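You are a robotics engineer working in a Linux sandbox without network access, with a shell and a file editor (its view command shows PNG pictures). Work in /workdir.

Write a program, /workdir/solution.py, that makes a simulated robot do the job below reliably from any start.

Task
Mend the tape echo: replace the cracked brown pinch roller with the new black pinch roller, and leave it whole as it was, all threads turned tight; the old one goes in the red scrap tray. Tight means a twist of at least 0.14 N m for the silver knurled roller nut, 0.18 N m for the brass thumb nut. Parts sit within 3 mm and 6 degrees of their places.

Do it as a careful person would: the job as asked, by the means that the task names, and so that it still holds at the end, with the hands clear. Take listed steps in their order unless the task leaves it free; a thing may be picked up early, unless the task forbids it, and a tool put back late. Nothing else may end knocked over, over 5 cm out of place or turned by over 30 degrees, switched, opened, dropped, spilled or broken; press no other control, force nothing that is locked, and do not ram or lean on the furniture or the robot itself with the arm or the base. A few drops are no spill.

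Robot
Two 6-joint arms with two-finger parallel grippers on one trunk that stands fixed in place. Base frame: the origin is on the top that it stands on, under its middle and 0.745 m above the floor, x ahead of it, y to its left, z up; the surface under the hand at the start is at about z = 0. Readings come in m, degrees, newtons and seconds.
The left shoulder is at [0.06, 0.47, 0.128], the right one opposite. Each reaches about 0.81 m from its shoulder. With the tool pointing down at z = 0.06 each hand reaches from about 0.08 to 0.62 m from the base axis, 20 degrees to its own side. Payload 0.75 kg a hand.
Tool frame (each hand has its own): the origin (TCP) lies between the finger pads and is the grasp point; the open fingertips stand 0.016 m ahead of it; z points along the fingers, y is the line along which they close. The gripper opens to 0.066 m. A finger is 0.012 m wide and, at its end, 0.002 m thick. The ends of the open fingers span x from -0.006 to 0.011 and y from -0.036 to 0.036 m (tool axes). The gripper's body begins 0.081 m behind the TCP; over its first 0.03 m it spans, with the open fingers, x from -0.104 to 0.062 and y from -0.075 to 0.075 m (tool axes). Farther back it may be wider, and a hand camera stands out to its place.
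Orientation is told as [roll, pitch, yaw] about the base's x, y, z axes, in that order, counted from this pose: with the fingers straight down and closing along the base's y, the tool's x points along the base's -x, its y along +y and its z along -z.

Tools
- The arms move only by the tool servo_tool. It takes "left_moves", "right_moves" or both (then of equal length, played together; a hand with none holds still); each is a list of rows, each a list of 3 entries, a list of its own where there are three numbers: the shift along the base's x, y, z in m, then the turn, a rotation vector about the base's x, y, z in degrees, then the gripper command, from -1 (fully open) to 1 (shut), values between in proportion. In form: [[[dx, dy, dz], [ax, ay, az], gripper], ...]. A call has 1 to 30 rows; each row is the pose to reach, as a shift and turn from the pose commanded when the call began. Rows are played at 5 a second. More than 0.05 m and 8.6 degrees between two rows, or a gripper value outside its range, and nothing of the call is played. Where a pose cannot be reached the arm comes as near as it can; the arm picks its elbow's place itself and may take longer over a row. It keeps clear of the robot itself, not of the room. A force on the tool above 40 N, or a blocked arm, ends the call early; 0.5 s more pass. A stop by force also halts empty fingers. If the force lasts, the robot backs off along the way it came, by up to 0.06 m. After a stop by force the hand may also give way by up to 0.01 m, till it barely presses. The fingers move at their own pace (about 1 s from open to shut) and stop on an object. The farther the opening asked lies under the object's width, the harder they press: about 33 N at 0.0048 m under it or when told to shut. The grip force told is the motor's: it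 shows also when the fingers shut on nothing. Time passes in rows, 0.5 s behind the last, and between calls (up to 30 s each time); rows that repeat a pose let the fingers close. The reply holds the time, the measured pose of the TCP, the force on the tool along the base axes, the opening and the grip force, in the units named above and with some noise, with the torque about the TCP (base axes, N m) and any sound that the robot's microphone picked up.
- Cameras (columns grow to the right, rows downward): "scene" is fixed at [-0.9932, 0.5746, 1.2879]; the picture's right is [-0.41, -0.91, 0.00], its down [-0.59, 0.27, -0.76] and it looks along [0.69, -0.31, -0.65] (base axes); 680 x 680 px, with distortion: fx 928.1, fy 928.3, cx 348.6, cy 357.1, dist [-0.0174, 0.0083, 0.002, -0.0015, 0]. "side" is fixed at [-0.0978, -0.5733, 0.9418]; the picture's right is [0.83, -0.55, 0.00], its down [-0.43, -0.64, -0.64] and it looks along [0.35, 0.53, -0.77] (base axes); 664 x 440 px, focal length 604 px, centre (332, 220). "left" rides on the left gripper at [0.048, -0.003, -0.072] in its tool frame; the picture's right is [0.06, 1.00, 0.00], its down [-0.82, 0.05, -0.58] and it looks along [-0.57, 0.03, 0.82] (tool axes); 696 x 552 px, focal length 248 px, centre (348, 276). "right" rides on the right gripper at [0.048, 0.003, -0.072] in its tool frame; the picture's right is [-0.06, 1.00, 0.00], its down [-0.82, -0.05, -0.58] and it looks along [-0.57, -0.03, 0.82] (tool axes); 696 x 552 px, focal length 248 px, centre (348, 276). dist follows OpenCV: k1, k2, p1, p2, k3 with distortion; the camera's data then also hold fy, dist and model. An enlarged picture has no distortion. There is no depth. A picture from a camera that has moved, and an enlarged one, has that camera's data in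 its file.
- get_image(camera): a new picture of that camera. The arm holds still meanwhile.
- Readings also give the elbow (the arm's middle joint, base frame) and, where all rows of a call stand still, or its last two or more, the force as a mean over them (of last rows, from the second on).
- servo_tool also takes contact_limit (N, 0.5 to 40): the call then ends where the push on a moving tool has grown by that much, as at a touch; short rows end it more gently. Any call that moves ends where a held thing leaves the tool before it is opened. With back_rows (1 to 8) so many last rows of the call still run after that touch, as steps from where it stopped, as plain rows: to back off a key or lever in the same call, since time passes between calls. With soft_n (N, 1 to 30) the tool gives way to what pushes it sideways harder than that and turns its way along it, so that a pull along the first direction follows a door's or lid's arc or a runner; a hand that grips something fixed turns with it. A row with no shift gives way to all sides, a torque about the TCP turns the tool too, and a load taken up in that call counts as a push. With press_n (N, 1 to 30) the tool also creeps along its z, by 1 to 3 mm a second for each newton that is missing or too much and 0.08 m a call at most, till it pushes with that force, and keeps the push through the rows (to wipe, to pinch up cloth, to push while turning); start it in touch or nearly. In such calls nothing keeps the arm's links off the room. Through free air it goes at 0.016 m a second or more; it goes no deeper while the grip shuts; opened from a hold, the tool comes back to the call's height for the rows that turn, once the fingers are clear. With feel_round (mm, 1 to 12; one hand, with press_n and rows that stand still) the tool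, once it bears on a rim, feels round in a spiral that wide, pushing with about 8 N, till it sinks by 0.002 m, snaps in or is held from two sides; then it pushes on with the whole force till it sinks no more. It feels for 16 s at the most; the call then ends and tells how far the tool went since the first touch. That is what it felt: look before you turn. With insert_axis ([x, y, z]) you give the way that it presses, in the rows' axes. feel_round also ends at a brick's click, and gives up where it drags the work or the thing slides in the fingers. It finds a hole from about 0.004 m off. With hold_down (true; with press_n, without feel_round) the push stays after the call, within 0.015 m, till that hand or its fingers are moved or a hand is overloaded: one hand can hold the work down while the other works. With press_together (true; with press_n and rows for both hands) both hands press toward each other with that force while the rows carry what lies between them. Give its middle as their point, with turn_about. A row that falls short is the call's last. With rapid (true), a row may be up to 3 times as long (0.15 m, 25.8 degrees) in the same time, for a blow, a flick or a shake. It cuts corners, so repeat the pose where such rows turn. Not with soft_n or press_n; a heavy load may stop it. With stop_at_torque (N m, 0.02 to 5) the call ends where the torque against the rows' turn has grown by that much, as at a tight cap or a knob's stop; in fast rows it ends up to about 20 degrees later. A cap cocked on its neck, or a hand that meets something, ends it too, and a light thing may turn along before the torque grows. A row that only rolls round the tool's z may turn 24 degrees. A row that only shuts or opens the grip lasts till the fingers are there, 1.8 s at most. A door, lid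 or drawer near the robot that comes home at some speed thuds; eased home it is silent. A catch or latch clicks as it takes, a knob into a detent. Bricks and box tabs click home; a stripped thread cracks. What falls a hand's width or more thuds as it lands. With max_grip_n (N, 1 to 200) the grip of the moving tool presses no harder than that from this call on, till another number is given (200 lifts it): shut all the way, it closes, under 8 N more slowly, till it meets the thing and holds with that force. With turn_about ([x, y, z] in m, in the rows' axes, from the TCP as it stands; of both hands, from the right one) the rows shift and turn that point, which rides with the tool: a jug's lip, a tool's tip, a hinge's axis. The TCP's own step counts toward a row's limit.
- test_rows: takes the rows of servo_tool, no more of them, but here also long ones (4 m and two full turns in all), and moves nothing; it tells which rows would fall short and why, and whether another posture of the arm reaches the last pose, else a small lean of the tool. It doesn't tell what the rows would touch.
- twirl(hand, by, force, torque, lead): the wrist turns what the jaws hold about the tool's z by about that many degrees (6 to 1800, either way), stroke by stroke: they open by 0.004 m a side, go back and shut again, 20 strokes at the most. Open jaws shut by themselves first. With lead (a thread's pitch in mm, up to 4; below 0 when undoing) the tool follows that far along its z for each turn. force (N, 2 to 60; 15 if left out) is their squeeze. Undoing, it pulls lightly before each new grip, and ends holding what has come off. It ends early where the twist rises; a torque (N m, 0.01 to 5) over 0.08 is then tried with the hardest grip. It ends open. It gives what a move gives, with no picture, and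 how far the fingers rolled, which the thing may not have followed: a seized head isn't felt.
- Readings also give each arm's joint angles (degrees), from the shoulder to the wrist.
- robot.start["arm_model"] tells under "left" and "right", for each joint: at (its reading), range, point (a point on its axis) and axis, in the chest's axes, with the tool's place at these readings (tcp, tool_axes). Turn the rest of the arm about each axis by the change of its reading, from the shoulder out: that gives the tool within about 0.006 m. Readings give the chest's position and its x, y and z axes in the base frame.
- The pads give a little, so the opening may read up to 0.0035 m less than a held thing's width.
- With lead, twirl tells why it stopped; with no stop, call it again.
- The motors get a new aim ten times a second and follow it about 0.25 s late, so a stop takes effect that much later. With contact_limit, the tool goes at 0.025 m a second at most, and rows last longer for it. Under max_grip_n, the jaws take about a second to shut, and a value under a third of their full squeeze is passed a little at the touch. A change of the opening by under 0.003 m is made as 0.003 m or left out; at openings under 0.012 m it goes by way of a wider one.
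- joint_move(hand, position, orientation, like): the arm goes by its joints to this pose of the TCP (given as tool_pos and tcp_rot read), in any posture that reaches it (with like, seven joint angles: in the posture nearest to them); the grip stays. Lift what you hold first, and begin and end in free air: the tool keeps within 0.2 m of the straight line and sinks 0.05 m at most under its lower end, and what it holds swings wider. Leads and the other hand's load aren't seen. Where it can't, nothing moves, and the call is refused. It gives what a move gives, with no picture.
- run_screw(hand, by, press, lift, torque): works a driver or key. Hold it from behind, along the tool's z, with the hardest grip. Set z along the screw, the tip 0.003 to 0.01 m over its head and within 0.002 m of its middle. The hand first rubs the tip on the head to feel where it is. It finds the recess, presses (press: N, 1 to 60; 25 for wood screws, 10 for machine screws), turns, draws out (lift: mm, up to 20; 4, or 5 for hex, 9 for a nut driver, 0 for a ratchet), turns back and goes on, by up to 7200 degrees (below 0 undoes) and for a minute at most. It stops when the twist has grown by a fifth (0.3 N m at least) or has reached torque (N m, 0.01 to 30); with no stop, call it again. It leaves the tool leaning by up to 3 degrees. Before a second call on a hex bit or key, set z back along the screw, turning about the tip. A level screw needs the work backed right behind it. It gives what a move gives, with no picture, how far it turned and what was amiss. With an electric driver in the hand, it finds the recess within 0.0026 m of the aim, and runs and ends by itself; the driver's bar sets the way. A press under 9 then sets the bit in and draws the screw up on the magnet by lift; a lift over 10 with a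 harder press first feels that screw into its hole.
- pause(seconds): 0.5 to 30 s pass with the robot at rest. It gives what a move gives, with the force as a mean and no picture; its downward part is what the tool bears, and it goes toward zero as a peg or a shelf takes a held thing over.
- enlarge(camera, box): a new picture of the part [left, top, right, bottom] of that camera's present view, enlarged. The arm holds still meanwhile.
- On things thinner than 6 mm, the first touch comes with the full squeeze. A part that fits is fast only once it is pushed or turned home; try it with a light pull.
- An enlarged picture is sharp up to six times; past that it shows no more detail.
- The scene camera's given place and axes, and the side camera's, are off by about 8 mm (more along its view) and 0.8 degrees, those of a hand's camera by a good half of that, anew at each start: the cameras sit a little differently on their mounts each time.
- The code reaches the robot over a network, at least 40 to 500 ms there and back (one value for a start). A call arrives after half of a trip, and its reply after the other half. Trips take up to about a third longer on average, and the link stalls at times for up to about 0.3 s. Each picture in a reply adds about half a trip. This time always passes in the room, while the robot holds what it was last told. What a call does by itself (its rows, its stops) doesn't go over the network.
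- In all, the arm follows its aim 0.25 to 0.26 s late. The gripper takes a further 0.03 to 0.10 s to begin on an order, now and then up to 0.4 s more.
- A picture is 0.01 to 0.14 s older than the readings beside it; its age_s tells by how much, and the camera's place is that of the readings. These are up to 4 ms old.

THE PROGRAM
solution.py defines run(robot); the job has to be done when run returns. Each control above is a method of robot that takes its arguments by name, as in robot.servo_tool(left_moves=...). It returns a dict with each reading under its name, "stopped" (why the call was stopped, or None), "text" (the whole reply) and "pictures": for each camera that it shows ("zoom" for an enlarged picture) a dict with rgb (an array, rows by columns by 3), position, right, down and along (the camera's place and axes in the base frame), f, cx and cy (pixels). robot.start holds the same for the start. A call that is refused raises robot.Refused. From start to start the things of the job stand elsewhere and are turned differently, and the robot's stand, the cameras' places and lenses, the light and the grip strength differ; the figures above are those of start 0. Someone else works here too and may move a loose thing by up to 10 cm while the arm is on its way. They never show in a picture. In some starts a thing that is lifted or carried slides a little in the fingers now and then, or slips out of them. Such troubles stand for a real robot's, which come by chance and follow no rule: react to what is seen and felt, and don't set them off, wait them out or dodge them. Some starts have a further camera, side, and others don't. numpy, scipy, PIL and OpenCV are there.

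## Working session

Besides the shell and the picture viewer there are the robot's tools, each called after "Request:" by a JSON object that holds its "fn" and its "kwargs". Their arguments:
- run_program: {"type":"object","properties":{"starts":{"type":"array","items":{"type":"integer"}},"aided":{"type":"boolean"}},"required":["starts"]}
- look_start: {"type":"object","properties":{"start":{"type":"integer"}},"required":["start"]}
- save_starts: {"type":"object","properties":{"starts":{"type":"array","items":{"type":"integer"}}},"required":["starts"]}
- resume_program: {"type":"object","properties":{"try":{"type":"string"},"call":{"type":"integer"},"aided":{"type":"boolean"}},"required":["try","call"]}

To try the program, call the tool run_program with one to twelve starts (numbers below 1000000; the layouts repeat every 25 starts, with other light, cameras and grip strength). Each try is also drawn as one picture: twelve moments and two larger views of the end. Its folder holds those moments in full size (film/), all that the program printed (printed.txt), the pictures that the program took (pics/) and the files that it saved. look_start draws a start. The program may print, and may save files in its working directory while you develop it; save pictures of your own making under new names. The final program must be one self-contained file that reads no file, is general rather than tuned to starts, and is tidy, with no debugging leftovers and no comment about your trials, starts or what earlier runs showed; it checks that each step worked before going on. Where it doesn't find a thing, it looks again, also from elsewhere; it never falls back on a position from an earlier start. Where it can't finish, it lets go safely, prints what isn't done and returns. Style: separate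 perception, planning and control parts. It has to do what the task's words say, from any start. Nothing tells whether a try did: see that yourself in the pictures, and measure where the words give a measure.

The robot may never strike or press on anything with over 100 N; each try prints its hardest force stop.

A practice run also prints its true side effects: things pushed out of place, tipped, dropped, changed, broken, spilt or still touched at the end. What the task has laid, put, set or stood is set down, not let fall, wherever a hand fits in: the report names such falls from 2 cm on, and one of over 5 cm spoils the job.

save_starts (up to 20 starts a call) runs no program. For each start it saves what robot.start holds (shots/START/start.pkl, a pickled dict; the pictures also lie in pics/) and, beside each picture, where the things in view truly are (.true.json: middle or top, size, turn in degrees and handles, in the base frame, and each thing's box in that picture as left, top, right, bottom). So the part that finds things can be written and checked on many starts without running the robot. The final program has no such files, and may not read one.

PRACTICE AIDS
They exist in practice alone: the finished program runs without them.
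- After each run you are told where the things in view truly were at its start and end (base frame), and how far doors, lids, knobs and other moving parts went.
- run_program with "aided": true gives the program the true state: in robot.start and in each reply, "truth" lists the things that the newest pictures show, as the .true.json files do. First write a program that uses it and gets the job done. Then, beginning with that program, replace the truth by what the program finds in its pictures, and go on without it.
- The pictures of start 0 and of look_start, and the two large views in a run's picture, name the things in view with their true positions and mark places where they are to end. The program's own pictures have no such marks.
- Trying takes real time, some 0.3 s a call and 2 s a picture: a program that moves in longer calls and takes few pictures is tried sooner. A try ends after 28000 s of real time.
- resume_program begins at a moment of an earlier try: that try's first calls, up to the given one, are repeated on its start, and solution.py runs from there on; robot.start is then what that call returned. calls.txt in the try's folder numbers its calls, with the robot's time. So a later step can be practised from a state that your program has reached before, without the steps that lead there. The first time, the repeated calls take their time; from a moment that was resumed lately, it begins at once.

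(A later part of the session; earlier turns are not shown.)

```bash
cd /workdir && wc -l src/*.py && cat build.sh
```

```text
   95 src/a_head.py
  175 src/b_edges.py
  280 src/c_models.py
  103 src/d_find.py
   79 src/dev.py
  171 src/e_plan.py
  356 src/f_hand.py
  398 src/g_work.py
  144 src/h_job.py
    4 src/res.py
   21 src/x1.py
   15 src/x2.py
 1841 total
#!/bin/bash
cd /workdir/src; cat a_head.py b_edges.py c_models.py d_find.py e_plan.py f_hand.py g_work.py h_job.py "$@" > ../solution.py
```

```bash
cd /workdir && cat src/a_head.py src/f_hand.py
```

```text
"""Mend the tape echo: swap its pinch roller and close it up again."""
from functools import partial

import cv2
import numpy as np
from scipy.optimize import least_squares
from scipy.spatial.transform import Rotation

# ======================================================================
# Geometry
# ======================================================================

FINGERS_DOWN = np.diag([-1.0, 1.0, -1.0])


def pose(position=(0, 0, 0), rotation=None):
    matrix = np.eye(4)
    matrix[:3, 3] = position
    if rotation is not None:
        matrix[:3, :3] = rotation
    return matrix


def turn(rotvec):
    return Rotation.from_rotvec(rotvec).as_matrix()


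def rotvec(matrix):
    return Rotation.from_matrix(matrix[:3, :3]).as_rotvec()


def flat_pose(position, yaw):
    return pose(position, turn([0, 0, yaw]))


def down_pose(position, yaw, pitch=0.0):
    """A tool pose with the fingers down; a pitch swings them back under the camera."""
    return pose(position, turn([0, 0, yaw]) @ turn([0, pitch, 0]) @ FINGERS_DOWN)


def yaw_of(matrix):
    return np.arctan2(-matrix[0, 1], matrix[1, 1])


def levelled(matrix):
    return flat_pose(matrix[:3, 3], yaw_of(matrix))


def lean_of(matrix):
    """The angle between a pose's z axis and the vertical line."""
    return np.arccos(min(1.0, abs(matrix[2, 2])))


def inv(matrix):
    return np.linalg.inv(matrix)


def carry(matrix, points):
    return np.asarray(points, float) @ matrix[:3, :3].T + matrix[:3, 3]


def twist(goal, now):
    """The shift and the rotation vector that take one pose to another."""
    return np.r_[goal[:3, 3] - now[:3, 3], rotvec(goal[:3, :3] @ now[:3, :3].T)]


def twisted(matrix, step):
    return pose(matrix[:3, 3] + step[:3], turn(step[3:]) @ matrix[:3, :3])


def raised(matrix, height):
    return pose(matrix[:3, 3] + [0, 0, height], matrix[:3, :3])


def backed(tool, distance):
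    """A tool pose drawn back along the fingers."""
    return tool @ pose((0, 0, -distance))


def at_height(matrix, height):
    return raised(matrix, height - matrix[2, 3])


def grid(xs, ys, step, z=0.0):
    x, y = np.meshgrid(*[np.arange(low, high + step / 2, step) for low, high in (xs, ys)], indexing="ij")
    return np.stack([x.ravel(), y.ravel(), np.full(x.size, z)], 1)


def norm(vector):
    return float(np.linalg.norm(vector))


def wrap(angle):
    return (angle + np.pi) % (2 * np.pi) - np.pi


# ======================================================================
# Control: one arm, its true pose and its motions
# ======================================================================

ROW_TURN = np.radians(6)
ROLL_RANGE = np.radians(170)


class Setback(Exception):
    """Something went wrong that a new attempt may mend."""


class Kinematics:
    """The arm's six turning joints, from the model that the robot tells."""

    JOINTS = [0, 1, 3, 4, 5, 6]

    def __init__(self, start, side):
        model = start["arm_model"][side]
        chest = pose(start["chest position"], np.array(start["chest axes"]).T)
        axes = np.array(model["axis"])[self.JOINTS] @ chest[:3, :3].T
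        self.axes = axes / np.linalg.norm(axes, axis=1)[:, None]
        self.points = carry(chest, np.array(model["point"])[self.JOINTS])
        self.rest = np.radians(model["at"])[self.JOINTS]
        self.limits = np.radians(model["range"])[self.JOINTS]
        self.limits[5] = -np.inf, np.inf
        self.tool = chest @ pose(model["tcp"], Rotation.from_matrix(np.array(model["tool_axes"]).T).as_matrix())
        self.shoulder = self.points[1]

    def forward(self, joints):
        """The tool's pose and the Jacobian."""
        chain, points, axes = np.eye(4), [], []
        for point, axis, rotation in zip(self.points, self.axes, turn(self.axes * (joints - self.rest)[:, None])):
            points.append(carry(chain, point))
            axes.append(chain[:3, :3] @ axis)
            chain = chain @ pose(point - rotation @ point, rotation)
        tool = chain @ self.tool
        return tool, np.hstack([np.cross(axes, tool[:3, 3] - np.array(points)), axes]).T

    def inverse(self, goal, joints):
        """The joint angles near the given ones that come closest to a pose."""
        for _ in range(40):
            tool, jacobian = self.forward(joints)
            step = np.linalg.solve(jacobian.T @ jacobian + 1e-5 * np.eye(6), jacobian.T @ twist(goal, tool))
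            joints = np.clip(joints + step / max(1, abs(step).max() / 0.4), *self.limits.T)
            if abs(step).max() < 1e-5:
                break
        return joints


class Friction:
    """Learns, joint by joint, the command's lead at which the joint is at ease and the play around it."""

    SAG = np.radians([0, -1.0, -0.35, 0, 0, 0])
    USUAL = np.radians([0.17, 0.95, 0.48, 0.12, 0.17, 0.18])

    def __init__(self):
        self.state = np.stack([self.SAG, self.USUAL], 1)
        self.covariance = np.array([np.diag([(0.7 * play) ** 2, (0.25 * play) ** 2]) for play in self.USUAL])

    def lead(self, push=0.0):
        return self.state[:, 0] + push * np.clip(self.state[:, 1], 0.3 * self.USUAL, 2.5 * self.USUAL)

    def forget(self, share):
        self.covariance[:, 0, 0] += (share * self.USUAL) ** 2

    def learn(self, push, lead):
        """Takes in the leads at which the joints that were pushed one way came to rest."""
        for j in np.flatnonzero(push):
            covariance, sense = self.covariance[j], np.array([1.0, push[j]])
            covariance += np.diag([(0.06 * self.USUAL[j]) ** 2, (0.03 * self.USUAL[j]) ** 2])
            gain = covariance @ sense / (sense @ covariance @ sense + (0.15 * self.USUAL[j]) ** 2)
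            self.state[j] += gain * (lead[j] - sense @ self.state[j])
            covariance -= np.outer(gain, sense @ covariance)


class Hand:
    """One arm. Its poses are true ones in the deck's frame: the readings corrected by what its camera saw."""

    def __init__(self, robot, side):
        self.robot, self.side = robot, side
        self.arm = Kinematics(robot.start, side)
        self.friction = Friction()
        self.offsets = np.zeros(6)      # true joint angles less their readings
        self.frame = np.eye(4)          # takes the robot's base frame to the deck's
        self.command = -1.0
        self.load, self.held = None, np.eye(4)
        self._take(robot.start)
        self.aim, self.adrift = self.read, True
        self.told_mount = inv(self.read) @ Picture(robot.start["pictures"][side]).told
        self.mount = self.told_mount

    # ---- readings

    def _take(self, reply):
        self.reply = reply
        rotation = Rotation.from_euler("xyz", self._reading("tcp_rot"), degrees=True).as_matrix()
        self.read = pose(self._reading("tool_pos"), rotation @ FINGERS_DOWN)
        self.joints = self.arm.inverse(self.read, np.radians(self._reading("joint angles"))[self.arm.JOINTS])
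        return reply

    def _reading(self, name):
        return self.reply[f"{self.side}_{name}"]

    @property
    def opening(self):
        return self._reading("gripper_width")

    @property
    def unloaded(self):
        return norm(self._reading("ft_force")) < 6

    @property
    def torque(self):
        """The twist that the hand exerts in the sense that turns a nut on."""
        return -np.dot(self._reading("moment"), self.read[:3, 2])

    @property
    def modelled(self):
        """The pose in the base frame that the readings and the joints' offsets give."""
        return self.arm.forward(self.joints + self.offsets)[0]

    @property
    def pose(self):
        return self.frame @ self.modelled

    @property
    def position(self):
        return self.pose[:3, 3]

    @property
    def shoulder(self):
        return carry(self.frame, self.arm.shoulder)

    @property
    def sense(self):
        """The left arm mirrors the right one."""
        return 1 if self.side == "right" else -1

    @property
    def lead(self):
        """How far each joint's command lies ahead of the joint."""
        return self.arm.inverse(self.aim, self.joints) - self.joints

    # ---- reach

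    def _joints_for(self, goal, near):
        return self.arm.inverse(inv(self.frame) @ goal, near + self.offsets) - self.offsets

    def bearing(self, place):
        return np.arctan2(*(place[:2] - self.shoulder[:2])[::-1])

    def roll_at(self, goal):
        """About the angle of the wrist's last joint at a pose."""
        return self.sense * wrap(self.bearing(goal[:3, 3]) - yaw_of(goal))

    def reaches(self, goal):
        bearing = self.sense * wrap(self.bearing(goal[:3, 3]) - yaw_of(self.frame))
        joints = self._joints_for(goal, np.array([bearing, 0, 1.4, 0, 1.5, self.roll_at(goal)]))
        miss = twist(goal, self.frame @ self.arm.forward(joints + self.offsets)[0])
        inside = (joints > self.arm.limits[:, 0] + 0.03) & (joints < self.arm.limits[:, 1] - 0.03)
        return (norm(miss[:3]) < 0.001 and norm(miss[3:]) < 0.01 and inside.all()
                and joints[2] > np.radians(17) and abs(wrap(joints[5])) <= ROLL_RANGE)

    def eased(self, goal):
        """A pose in free air, with the fingers swung outward as far as the arm's reach demands."""
        bearing = self.bearing(goal[:3, 3])
        for angle in np.radians(np.arange(0, 46, 3)):
            leaning = twisted(goal, np.r_[0, 0, 0, angle * np.sin(bearing), -angle * np.cos(bearing), 0])
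            if self.reaches(leaning):
                return leaning
        return goal

    @property
    def focus(self):
        """The point in the tool's frame that has to be right: the fingertips, or the mouth of the load."""
        return carry(self.held, self.load.mouth) if self.load else np.array([0, 0, FINGERTIP])

    def error(self, goal):
        """The twist to a goal, its shift taken at the focus."""
        return twist(goal @ pose(self.focus), self.pose @ pose(self.focus))

    def miss(self, goal):
        """The distance to a goal, with height and turns counting for less than sideways shifts."""
        lever = self.load.half.max() if self.load else 0.03
        return norm(self.error(goal) * [1, 1, 0.3, 0.005, 0.005, lever])

    # ---- pictures

    def look(self, masked=True):
        picture = Picture(self.robot.get_image(camera=self.side)["pictures"][self.side])
        picture.camera = self.pose @ self.mount
        return self._masked(picture) if masked else picture

    def enlarge(self, picture, point, times):
        """An enlarged picture of what the newest picture shows around a point."""
        size = np.array(picture.clear.shape[::-1])
        corner = np.clip(picture.project(point) - size / times / 2, 0, size - size / times)
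        box = [int(edge) for edge in np.r_[corner, corner + size / times]]
        close = Picture(self.robot.enlarge(camera=self.side, box=box)["pictures"]["zoom"])
        close.camera = picture.camera @ inv(picture.told) @ close.told
        return self._masked(close)

    def _masked(self, picture):
        for hull in finger_hulls(self.opening):
            picture.cover(carry(self.pose, hull))
        return picture

    # ---- motions

    def play(self, steps, may_stop=False, **options):
        """Plays rows, given as twists from the commanded pose, and keeps track of that pose."""
        rows = [[step[:3].tolist(), np.degrees(step[3:]).tolist(), self.command] for step in steps]
        stop = self._take(self.robot.servo_tool(**{f"{self.side}_moves": rows}, **options))["stopped"]
        if stop or "press_n" in options:
            self.aim, self.adrift = self.read, True
        else:
            self.aim = twisted(self.aim, steps[-1])
        if self.load and self.opening < self.load.width - 0.005:
            lost = self.unload()
            lost.forget()
            raise Setback(f"the {lost.name} slipped out of the fingers")
        if stop and not may_stop:
            raise Setback(stop)
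        return stop

    def anchor(self):
        """Makes the commanded pose known again, by commanding one outright. For free air only."""
        easy = self.arm.forward(self.joints + self.friction.lead())[0]
        angles = np.round(Rotation.from_matrix(easy[:3, :3] @ FINGERS_DOWN).as_euler("xyz", degrees=True), 1)
        position = np.round(easy[:3, 3], 4)
        self._take(self.robot.joint_move(hand=self.side, position=position.tolist(), orientation=angles.tolist(),
                                         like=self._reading("joint angles")))
        self.aim = pose(position, Rotation.from_euler("xyz", angles, degrees=True).as_matrix() @ FINGERS_DOWN)
        self.adrift = False

    def move(self, *goals, speed=0.035, learn=True):
        """Goes along straight legs, by so many metres a row, leading each joint through its friction."""
        path, here = [self.joints], self.pose
        for goal in goals:
            if len(path) > 1:
                path.append(path[-1])
            path += self._leg(here, goal, path[-1], speed)
            here = goal
        self._follow(path, learn)

    def _leg(self, start, goal, joints, speed):
        """The joint angles along a straight leg, with the wrist rolling the way that its range allows."""
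        leg, marks = twist(goal, start), [joints]
        count = int(np.ceil(max(norm(leg[:3]) / speed, norm(leg[3:]) / ROW_TURN, 1e-6)))
        for k in range(1, count + 1):
            marks.append(self._joints_for(twisted(start, leg * k / count), marks[-1]))
        marks = np.array(marks)
        detour = np.clip(wrap(marks[-1, 5]), -ROLL_RANGE, ROLL_RANGE) - marks[-1, 5]
        marks[:, 5] += np.linspace(0, detour, count + 1)
        rows = max(count, int(np.ceil((2 * np.pi - norm(leg[3:])) / ROW_TURN))) if abs(detour) > np.pi else count
        at = np.linspace(0, count, rows + 1)[1:]
        return list(np.stack([np.interp(at, np.arange(count + 1), joint) for joint in marks.T], 1))

    def _follow(self, path, learn):
        steps = np.diff(path, axis=0)
        pushes = np.sign(steps) * (abs(steps) > np.radians(0.03))
        aims = [joints + self.friction.lead(push) for joints, push in zip(path[1:], pushes)]
        peak = aims[-1]
        aims += [peak, peak, path[-1] + self.friction.lead()]
        while aims:
            steps, here = [], self.aim
            for aim in (self.arm.forward(joints)[0] for joints in aims[:26]):
                gap = twist(aim, here)
                count = int(np.ceil(max(norm(gap[:3]) / 0.049, norm(gap[3:]) / np.radians(8.4), 1e-6)))
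                steps += [twist(twisted(here, gap * k / count), self.aim) for k in range(1, count + 1)]
                here = aim
                aims.pop(0)
                if len(steps) >= 26:
                    break
            self.play(steps)
        self.friction.forget(min(0.6, abs(path[-1] - path[0]).max()))
        if learn and self.unloaded and (abs(path[-1] - self.joints) < self.friction.USUAL + 0.005).all():
            self.friction.learn(pushes[-1], peak - self.joints)

    def nudge(self, goal, slack=0.0, learn=True):
        """Takes a small step to a goal: up or down by the shoulder, sideways by the wrist with its little friction."""
        error = (self.error(goal).reshape(2, 3) @ self.frame[:3, :3]).ravel()
        tool, jacobian = self.arm.forward(self.joints + self.offsets)
        jacobian[:3] += np.cross(jacobian[3:].T, tool[:3, :3] @ self.focus).T
        rows, used = ([0, 1, 2, 5], [1, 3, 4, 5]) if abs(error[2]) > slack else ([0, 1, 5], [3, 4, 5])
        step = np.zeros(6)
        step[used] = 0.9 * np.linalg.lstsq(jacobian[np.ix_(rows, used)], error[rows], rcond=0.05)[0]
        push = np.sign(step) * (abs(step) > np.radians([0, 0.03, 0, 0.04, 0.04, 0.15]))
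        before, kept = self.joints, self.joints + self.lead
        peak, easy = [np.where(push, before + step + self.friction.lead(way), kept) for way in (push, 0)]
        self.play([twist(self.arm.forward(aim)[0], self.aim) for aim in (peak, peak, peak, easy)])
        if learn and self.unloaded:
            stuck = (self.joints - before) * push < np.minimum(0.2 * abs(step), np.radians(0.04))
            self.friction.learn(push, peak - self.joints + stuck * push * np.radians(0.15))

    def settle(self, goal, tolerance=0.0004, tries=5):
        """Brings the tool to a goal that is near."""
        for _ in range(tries):
            error = self.error(goal)
            if norm(error[:3]) > 0.004 or norm(error[3:5]) > np.radians(1.3):
                self.move(goal, speed=0.012)
            elif self.miss(goal) > tolerance:
                self.nudge(goal, 2 * tolerance)
            else:
                break

    def advance(self, shift, step=0.005, overshoot=0.0):
        """Goes by a shift in steps so short that the soft arm presses only lightly on what it meets.

        Gives the distance that was left when it was held up.
        """
        start, length = self.pose, norm(shift)
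        way, done, stalls = np.asarray(shift) / length, 0.0, 0
        while done < length - 0.0007 and stalls < (2 if length - done > 0.0015 else 1):
            wanted = min(done + step, length + overshoot)
            goal = twisted(start, np.r_[way * wanted, 0, 0, 0])
            if length < 0.008 and overshoot < 0.003:
                self.nudge(goal, learn=False)
            else:
                self.move(goal, speed=0.004, learn=False)
            before, done = done, (self.position - start[:3, 3]) @ way
            stalls = stalls + 1 if done - before < 0.25 * (wanted - before) else 0
        return length - done

    def press(self, force):
        """Pushes along the fingers for a moment."""
        self.play([np.zeros(6)] * 15, may_stop=True, press_n=force)

    def roll(self, to, rate=23.5, wait=0, lift=0.0, **options):
        """Turns the wrist's last joint, and nothing else, to an angle in degrees."""
        by = np.radians(to) - self.joints[5] - self.lead[5]
        axis = self.aim[:3, 2] * np.sign(self.arm.forward(self.joints)[1][3:, 5] @ self.aim[:3, 2])
        count = max(1, int(np.ceil(abs(by) / np.radians(rate))))
        steps = [np.r_[0, 0, lift, axis * by] * k / count for k in range(1, count + 1)]
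        return self.play([np.zeros(6)] * wait + steps, **options)

    # ---- the fingers

    def open_to(self, opening):
        """Sets the opening that the fingers take with the next motion."""
        self.command = float(np.clip(1 - 2 * opening / FULL_OPENING, -1, 1))

    def grip(self, opening, force=None):
        self.open_to(opening)
        self.play([np.zeros(6)], **({"max_grip_n": force} if force else {}))

    def take_up(self, part):
        self.load, self.held = part, inv(self.pose) @ part.pose
        part.forget()

    def unload(self):
        part, self.load = self.load, None
        part.pose = self.pose @ self.held
        return part
```

```bash
cd /workdir && cat src/g_work.py
```

```text
# ======================================================================
# Control: what one hand can do, checking by sight and by feel
# ======================================================================

# Places in the base frame from which a hand surveys its side of the table, and where it rests.
LOOKOUTS = {"right": ((0.24, -0.17), (0.36, -0.40), (0.30, -0.58), (0.35, -0.17), (0.16, -0.20), (0.26, -0.04),
                      (0.44, -0.45), (0.40, -0.66)),
            "left": ((0.28, 0.22), (0.30, 0.08), (0.38, 0.30), (0.20, 0.14), (0.32, 0.45), (0.42, 0.16))}
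RESTS = {"right": (0.30, -0.45, 0.30), "left": (0.28, 0.42, 0.30)}
LOOKOUT_HEIGHT, LOOKOUT_PITCH = 0.29, 0.25

# Places over the deck, and rolls of the wrist, at which the right arm's joints are gauged.
GAUGING_VIEWS = (((-0.01, -0.05, 0.22), 50), ((-0.02, 0.01, 0.20), 150),
                 ((0.0, -0.07, 0.19), -50), ((-0.01, -0.02, 0.19), -150))

# How far aside from where its pins are seen a part is tried on them, one after the other.
PROBES = np.vstack([np.zeros((2, 3)), ring((0, 0, 0), 0.0013, 6)[[0, 3, 1, 4, 2, 5], :3],
                    ring((0, 0, 0), 0.0025, 10)[:, :3]])

STROKE = 165.0             # the wrist rolls between plus and minus so many degrees
TWIST_MARGIN = 0.09        # N m for the friction and the noise in the wrist's reading


class Worker:
    """A hand and its camera at work on the bench."""

    def __init__(self, robot, side, bench):
        self.hand, self.bench = Hand(robot, side), bench
        self.shunned = []      # tool poses at which taking a part has failed
        self.sure = False      # whether the newest picture fixed the hand at the deck

    # ---- moving about

    def travel(self, goal):
        """Goes up, over and down to a pose in free air."""
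        hand = self.hand
        height = passing_height(hand, goal, self.bench)
        if hand.position[2] < height - 0.002:
            hand.move(hand.eased(at_height(hand.pose, height)), speed=0.012 if hand.load else 0.025)
        if hand.adrift:
            hand.anchor()
        over = [hand.eased(at_height(goal, height))] if goal[2, 3] < height else []
        hand.move(*over, goal, speed=0.028 if hand.load else 0.035)
        if hand.miss(goal) > 0.015:
            hand.adrift = True
            raise Setback("the arm fell short")

    def lookout(self, place):
        return self.hand.eased(self.hand.frame @ down_pose((*place, LOOKOUT_HEIGHT), 0, LOOKOUT_PITCH))

    def views_of(self, point, height):
        views = [plan_view(self.hand, np.array(point, float), height, side) for side in (0, 1.6, -1.6)]
        return [view for view in views if view is not None]

    def resting_pose(self):
        return self.hand.frame @ down_pose(RESTS[self.hand.side], 0)

    def rest(self):
        self.travel(self.resting_pose())

    def back_off(self):
        """Gets clear of whatever the hand was at, keeping hold of a load."""
        if self.hand.load:
            self.hand.move(self.hand.eased(raised(self.hand.pose, 0.02)), speed=0.012)
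        else:
            self.let_go()

    # ---- seeing

    def find_mount(self, view):
        """Finds how the camera sits on the hand, from where it sees the open fingers."""
        hand = self.hand
        hand.anchor()
        hand.move(view)
        fit = Fit(hand.look(masked=False), finger_edges, inv(hand.told_mount),
                  [0.005, 0.004, 0.006, 0.006, 0.006, 0.006], hand.told_mount[:3, 3]).search(COARSE[1:]).refine()
        if fit.share < 0.7:
            raise Setback("the fingers are not in sight")
        hand.mount = inv(fit.pose)

    def _adopt(self, fit):
        """Takes the hand's pose from a fit of the deck."""
        fit.picture.camera = inv(fit.pose)
        self.hand.frame = fit.picture.camera @ inv(self.hand.modelled @ self.hand.mount)

    def see_deck(self, picture):
        for spread, blurs, share in (([0.002] * 3 + [0.012] * 3, FINE, 0.62), ([0.01] * 3 + [0.05] * 3, COARSE, 0.75)):
            fit = fit_in(picture, self.bench.deck_model, np.eye(4), spread, self.hand.position, blurs)
            if fit.share > share and fit.matched > 25 and fit.doubt < 0.0028:
                self._adopt(fit)
                return True
        return False

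    def search_deck(self, views):
        hand = self.hand
        for view in views:
            hand.move(hand.eased(at_height(hand.pose, max(hand.position[2], 0.26))), view)
            picture = hand.look()
            fit = find_deck(picture, self.bench, carry(hand.frame, grid((0.08, 0.55), (-0.5, 0.3), 0.012)))
            if fit:
                self._adopt(fit)
                return
        raise Setback("the tape echo is not in sight")

    def calibrate(self, views):
        """Finds the joints' offsets from how the deck looks from here and from some more views."""
        hand, sightings, mount = self.hand, [], self.hand.mount
        deck = inv(hand.frame)

        def misses(x):
            level = flat_pose((deck[0, 3] + x[6], deck[1, 3] + x[7], 0), yaw_of(deck) + x[8])
            off = [twist(hand.arm.forward(joints + x[:6])[0], level @ camera @ inv(pose((*x[9:], 0)) @ mount))
                   for joints, camera in sightings]
            return np.r_[(off / np.repeat([0.001, 0.008], 3)).ravel(),
                         x / [0.02, 0.015, 0.02, 0.05, 0.05, 0.04, 0.04, 0.04, 0.1, 0.001, 0.0005]]

        for view in [None] + views:
            if view is not None:
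                hand.move(hand.eased(view))
            picture = hand.look()
            if self.see_deck(picture):
                sightings.append((hand.joints, picture.camera))
                found = least_squares(misses, np.zeros(11), loss="soft_l1").x
                hand.offsets, hand.mount = found[:6], pose((*found[9:], 0)) @ mount
                hand.frame = picture.camera @ inv(hand.modelled @ hand.mount)
        if len(sightings) < 2:
            raise Setback("the tape echo could not be measured")

    def see_load(self, picture):
        """Measures how the load sits in the fingers.

        One picture tells its depth only roughly, so that is taken as known unless it has shifted.
        """
        hand, part = self.hand, self.hand.load
        guess = hand.pose @ hand.held
        fit = fit_part(picture, part, guess, 0.002, 0.0001, 0.03, share=0.5)
        if not fit or abs((fit.place - guess)[:3, 3] @ hand.pose[:3, 0]) > 0.0012:
            fit = (fit_part(picture, part, guess, 0.002, 0.002, 0.05)
                   or fit_part(picture, part, guess, 0.006, 0.005, 0.25, COARSE[2:]))
        if fit:
            hand.held = inv(hand.pose) @ fit.place
        if isinstance(part, Disc) and self.holds_square:
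            top = carry(hand.held, (0, 0, part.height))
            hand.held = pose(top, FINGERS_DOWN) @ pose((0, 0, -part.height))
        picture.cover(carry(hand.pose @ hand.held, part.hull()))

    @property
    def holds_square(self):
        return lean_of(self.hand.held) < np.radians(5)

    def observe(self):
        """Takes a picture and corrects by it the load's place in the fingers and the hand's place at the deck."""
        picture = self.hand.look()
        if self.hand.load:
            self.see_load(picture)
        self.sure = DECK_BODY.gaps(self.hand.position)[0] < 0.06 and self.see_deck(picture)
        return picture

    def _note(self, part, place):
        """Notes a part's pose, evened out where it plainly lies flat or on its pin."""
        if isinstance(part, Tray):
            standing = at_height(levelled(place), 0)
            self.hand.frame, place = standing @ inv(place) @ self.hand.frame, standing
        elif lean_of(place) < np.radians(7 if isinstance(part, Disc) else 2):
            place = levelled(place @ pose((0, 0, part.height))) @ pose((0, 0, -part.height))
            support = self.bench.support(place[None, :3, 3], part)[0]
            if norm((place - part.home)[:2, 3]) < 0.003:
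                support = part.home[2, 3]
            if support > 0 and abs(place[2, 3] - support) < (0.003 if isinstance(part, Disc) else 0.0012):
                place = at_height(place, support)
        part.pose = place

    def see(self, part):
        """Looks whether a part is about where it is thought to be, and notes where it is."""
        picture = self.observe()
        fit = (fit_part(picture, part, part.pose, 0.003, 0.001 if self.sure else 0.004, 0.05)
               or fit_part(picture, part, part.pose, 0.012, 0.005, 0.2, COARSE[2:]))
        if fit:
            self._note(part, fit.place)
        else:
            part.forget()
        return bool(fit)

    def spot(self, part, picture, around):
        """Searches the newest picture for a part, checking each likely place in an enlarged picture."""
        for guess in likely_poses(picture, part, self.bench, around, 0.3):
            times = min(6, 42 * norm(guess[:3, 3] - picture.camera[:3, 3]) / picture.f / part.extent.max())
            close = self.hand.enlarge(picture, guess[:3, 3], times) if times > 1.3 else picture
            fit = fit_part(close, part, guess, 0.006, 0.006, 0.2, COARSE, share=0.68)
            if fit:
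                self._note(part, fit.place)
                return True
        return False

    def search(self, part):
        """Looks for a part from above where it last was, and then from all over this side of the table."""
        views = [self.lookout(place) for place in LOOKOUTS[self.hand.side]]
        if part.last_pose is not None:
            last = part.last_pose[:3, 3]
            views = self.views_of(last * [1, 1, 0], 0.3) + sorted(views, key=lambda view: norm(view[:3, 3] - last))
        for view in views:
            self.travel(view)
            if self.spot(part, self.observe(), view[:3, 3]):
                return True
        return False

    # ---- taking and leaving

    def can_take(self, part):
        return plan_grip(self.hand, part, part.pose, self.bench) is not None

    def reach_for(self, part, roll=0.0):
        """Brings the open fingers around a part."""
        hand = self.hand
        hand.open_to(part.width + SPARE)
        for _ in range(4):
            expected = part.pose
            plan = plan_grip(hand, part, expected, self.bench, self.shunned, roll)
            if not plan:
                raise Setback(f"the {hand.side} hand has no way to take the {part.name}")
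            grip = inv(expected) @ plan[0]
            self.travel(hand.eased(backed(plan[0], 0.05)))
            self._confirm(part)
            near = norm(twist(part.pose, expected) * np.repeat([1, 0.06], 3)) < 0.012
            if near and best_tool(hand, [(part.pose @ grip, 0)], part, part.pose, self.bench):
                break
        else:
            raise Setback(f"the {part.name} is hard to get at")
        hand.settle(backed(part.pose @ grip, part.grip_depth + 0.006), 0.001)
        self._confirm(part)
        goal = part.pose @ grip
        hand.settle(backed(goal, part.grip_depth + 0.005), 0.0007)
        self.shunned.append(goal)
        if hand.advance(goal[:3, 3] - hand.position, 0.008) > 0.004:
            raise Setback(f"the fingers met something at the {part.name}")
        hand.settle(goal, 0.0006, 3)

    def _confirm(self, part):
        if not self.see(part):
            raise Setback(f"the {part.name} is not where it was")

    def close_on(self, part, force):
        self.hand.grip(0, force)
        if abs(self.hand.opening - part.width) > 0.003:
            raise Setback(f"the fingers did not close on the {part.name}")
        self.shunned.clear()

    def take(self, part):
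        if isinstance(part, Nut) and part.on_pins:
            self.unscrew(part)
        else:
            self.reach_for(part)
            self.close_on(part, 25 if isinstance(part, Disc) else 32)
            self.hand.take_up(part)

    def line_up(self, place, hover, tolerance, roll=0.0):
        """Brings the load to just above a pose, and corrects that by sight."""
        hand = self.hand
        plan = plan_put(hand, place, self.bench, roll)
        if not plan:
            raise Setback(f"the {hand.side} hand has no way to put the {hand.load.name} there")
        self.travel(hand.eased(raised(plan[0], hover + 0.005)))
        for last in (False, False, False, False, True):
            self.observe()
            goal = place @ inv(hand.held)
            if isinstance(hand.load, Disc):
                goal = place @ flat_pose((0, 0, 0), yaw_of(hand.pose) - yaw_of(goal)) @ inv(hand.held)
            goal = raised(goal, hover)
            if last or hand.miss(goal) < 1.5 * tolerance:
                break
            hand.settle(goal, tolerance)

    def lower_to(self, height, step=0.005):
        """Lowers the load till it is at a height or is held up; gives how far above that height it is."""
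        now = (self.hand.pose @ self.hand.held)[2, 3]
        return self.hand.advance((0, 0, height - now), step, 0.001) if now > height else now - height

    def let_go(self):
        """Leaves the load, if there is one, and draws the fingers back."""
        hand = self.hand
        if hand.load:
            hand.unload()
        if hand.command > 0.99:
            hand.grip(hand.opening + SPARE)
        hand.move(hand.eased(backed(hand.pose, 0.05)), speed=0.015)

    def put(self, place):
        """Sets the load down on a level surface and looks that it stays there."""
        part = self.hand.load
        self.line_up(place, 0.012, 0.0015)
        if self.lower_to(place[2, 3] - (0.0005 if self.sure else 0.008), 0.004) > 0.018:
            raise Setback(f"something is in the way of the {part.name}")
        self.let_go()
        self.see(part)

    def lay_aside(self):
        place = plan_rest(self.hand, self.hand.load, self.bench)
        if place is None:
            raise Setback(f"there is no room to lay the {self.hand.load.name} aside")
        self.put(place)

    def slip_on(self, entry, roll=0.0):
        """Lowers the load onto its pins till it is as low as the entry pose."""
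        part = self.hand.load
        perched = part.pin_top - part.mouth[2]
        for aside in PROBES:
            self.line_up(pose(aside) @ entry, perched - entry[2, 3] + 0.0025, 0.0003, roll)
            if not self.sure:
                raise Setback("the tape echo is not where it was")
            caught = self.lower_to(max(entry[2, 3], perched - 0.005), 0.003) < 0.0015
            if caught and self.lower_to(entry[2, 3], 0.007) < 0.002:
                return
        raise Setback(f"the {part.name} does not go on")

    def install(self, part):
        """Puts the load in its own place, makes it fast and looks that it sits there."""
        if isinstance(part, Nut):
            self.slip_on(part.undone_by(part.TURNS), np.radians(15 - STROKE))
            self.screw_down(part)
        elif part is self.bench.cover:
            self.slip_on(raised(part.home, 0.004))
            self.hand.press(28)
        else:
            self.slip_on(part.home)
        self.let_go()
        if not (self.see(part) and part.at_home):
            raise Setback(f"the {part.name} is not in its place")

    # ---- threads

    def regrip(self, nut, to):
        """Opens the fingers, rolls the wrist back and centres the hand on a nut again."""
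        hand = self.hand
        hand.open_to(nut.width + 0.009)
        hand.roll(to, wait=1)
        self.observe()
        hand.settle(down_pose(nut.position + [0, 0, GRIP_HEIGHT], yaw_of(hand.pose)), 0.0007, 3)

    def stroke(self, to, **options):
        """Rolls the wrist to an angle, following the thread; gives the turns made and whether the twist rose."""
        hand = self.hand
        before = hand.joints[5]
        stop = hand.roll(to, lift=Nut.PITCH * (before - np.radians(to)) / (2 * np.pi), **options)
        return abs(hand.joints[5] - before) / (2 * np.pi), bool(stop)

    def comes_away(self):
        """Pulls lightly at what the fingers grip, and goes back if it is fast."""
        gripping = self.hand.pose
        if self.hand.advance((0, 0, 0.005), 0.004) < 0.002:
            return True
        self.hand.move(gripping, learn=False)
        return False

    def unscrew(self, nut):
        """Turns a nut off its thread, and ends holding it."""
        hand = self.hand
        self.reach_for(nut, np.radians(STROKE - 15))
        turns = (nut.pose - nut.home)[2, 3] / nut.PITCH
        for _ in range(14):
            self.close_on(nut, 30 if turns < 1 else 20)
            turns += self.stroke(-STROKE)[0]
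            nut.pose = nut.undone_by(turns)
            held = inv(hand.pose) @ nut.pose
            if turns > nut.TURNS + 0.4 and self.comes_away():
                nut.pose = hand.pose @ held
                hand.take_up(nut)
                return
            self.regrip(nut, STROKE)
        raise Setback(f"the {nut.name} does not come off")

    def screw_down(self, nut):
        """Runs the held nut down from the start of its thread, and turns it tight."""
        turns = nut.TURNS - self.stroke(STROKE, may_stop=True, stop_at_torque=0.1)[0]
        if self.comes_away():
            raise Setback(f"the {nut.name} does not take the thread")
        self.hand.unload()
        for _ in range(12):
            nut.pose = nut.undone_by(turns)
            self.regrip(nut, -STROKE)
            self.close_on(nut, 20)
            made, stiff = self.stroke(STROKE, rate=23.5 if turns > 2 else 12, may_stop=True, stop_at_torque=0.1)
            turns -= made
            if stiff and turns < 2.4 and self.tighten(nut):
                nut.pose = nut.home
                return
        raise Setback(f"the {nut.name} does not get tight")

    def tighten(self, nut):
        """Turns on in small steps till the wrist reads the twist asked, and its own friction on top."""
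        hand, wanted, twists = self.hand, nut.tight + TWIST_MARGIN, [0.0] * 3
        hand.grip(0, 33)
        while len(twists) < 30 and np.degrees(hand.joints[5]) < STROKE + 3:
            hand.roll(np.degrees(hand.joints[5] + hand.lead[5]) + (1.2 if twists[-1] < wanted + 0.04 else 0))
            twists.append(hand.torque)
            if np.mean(twists[-3:]) >= wanted:
                return True
        return False
```

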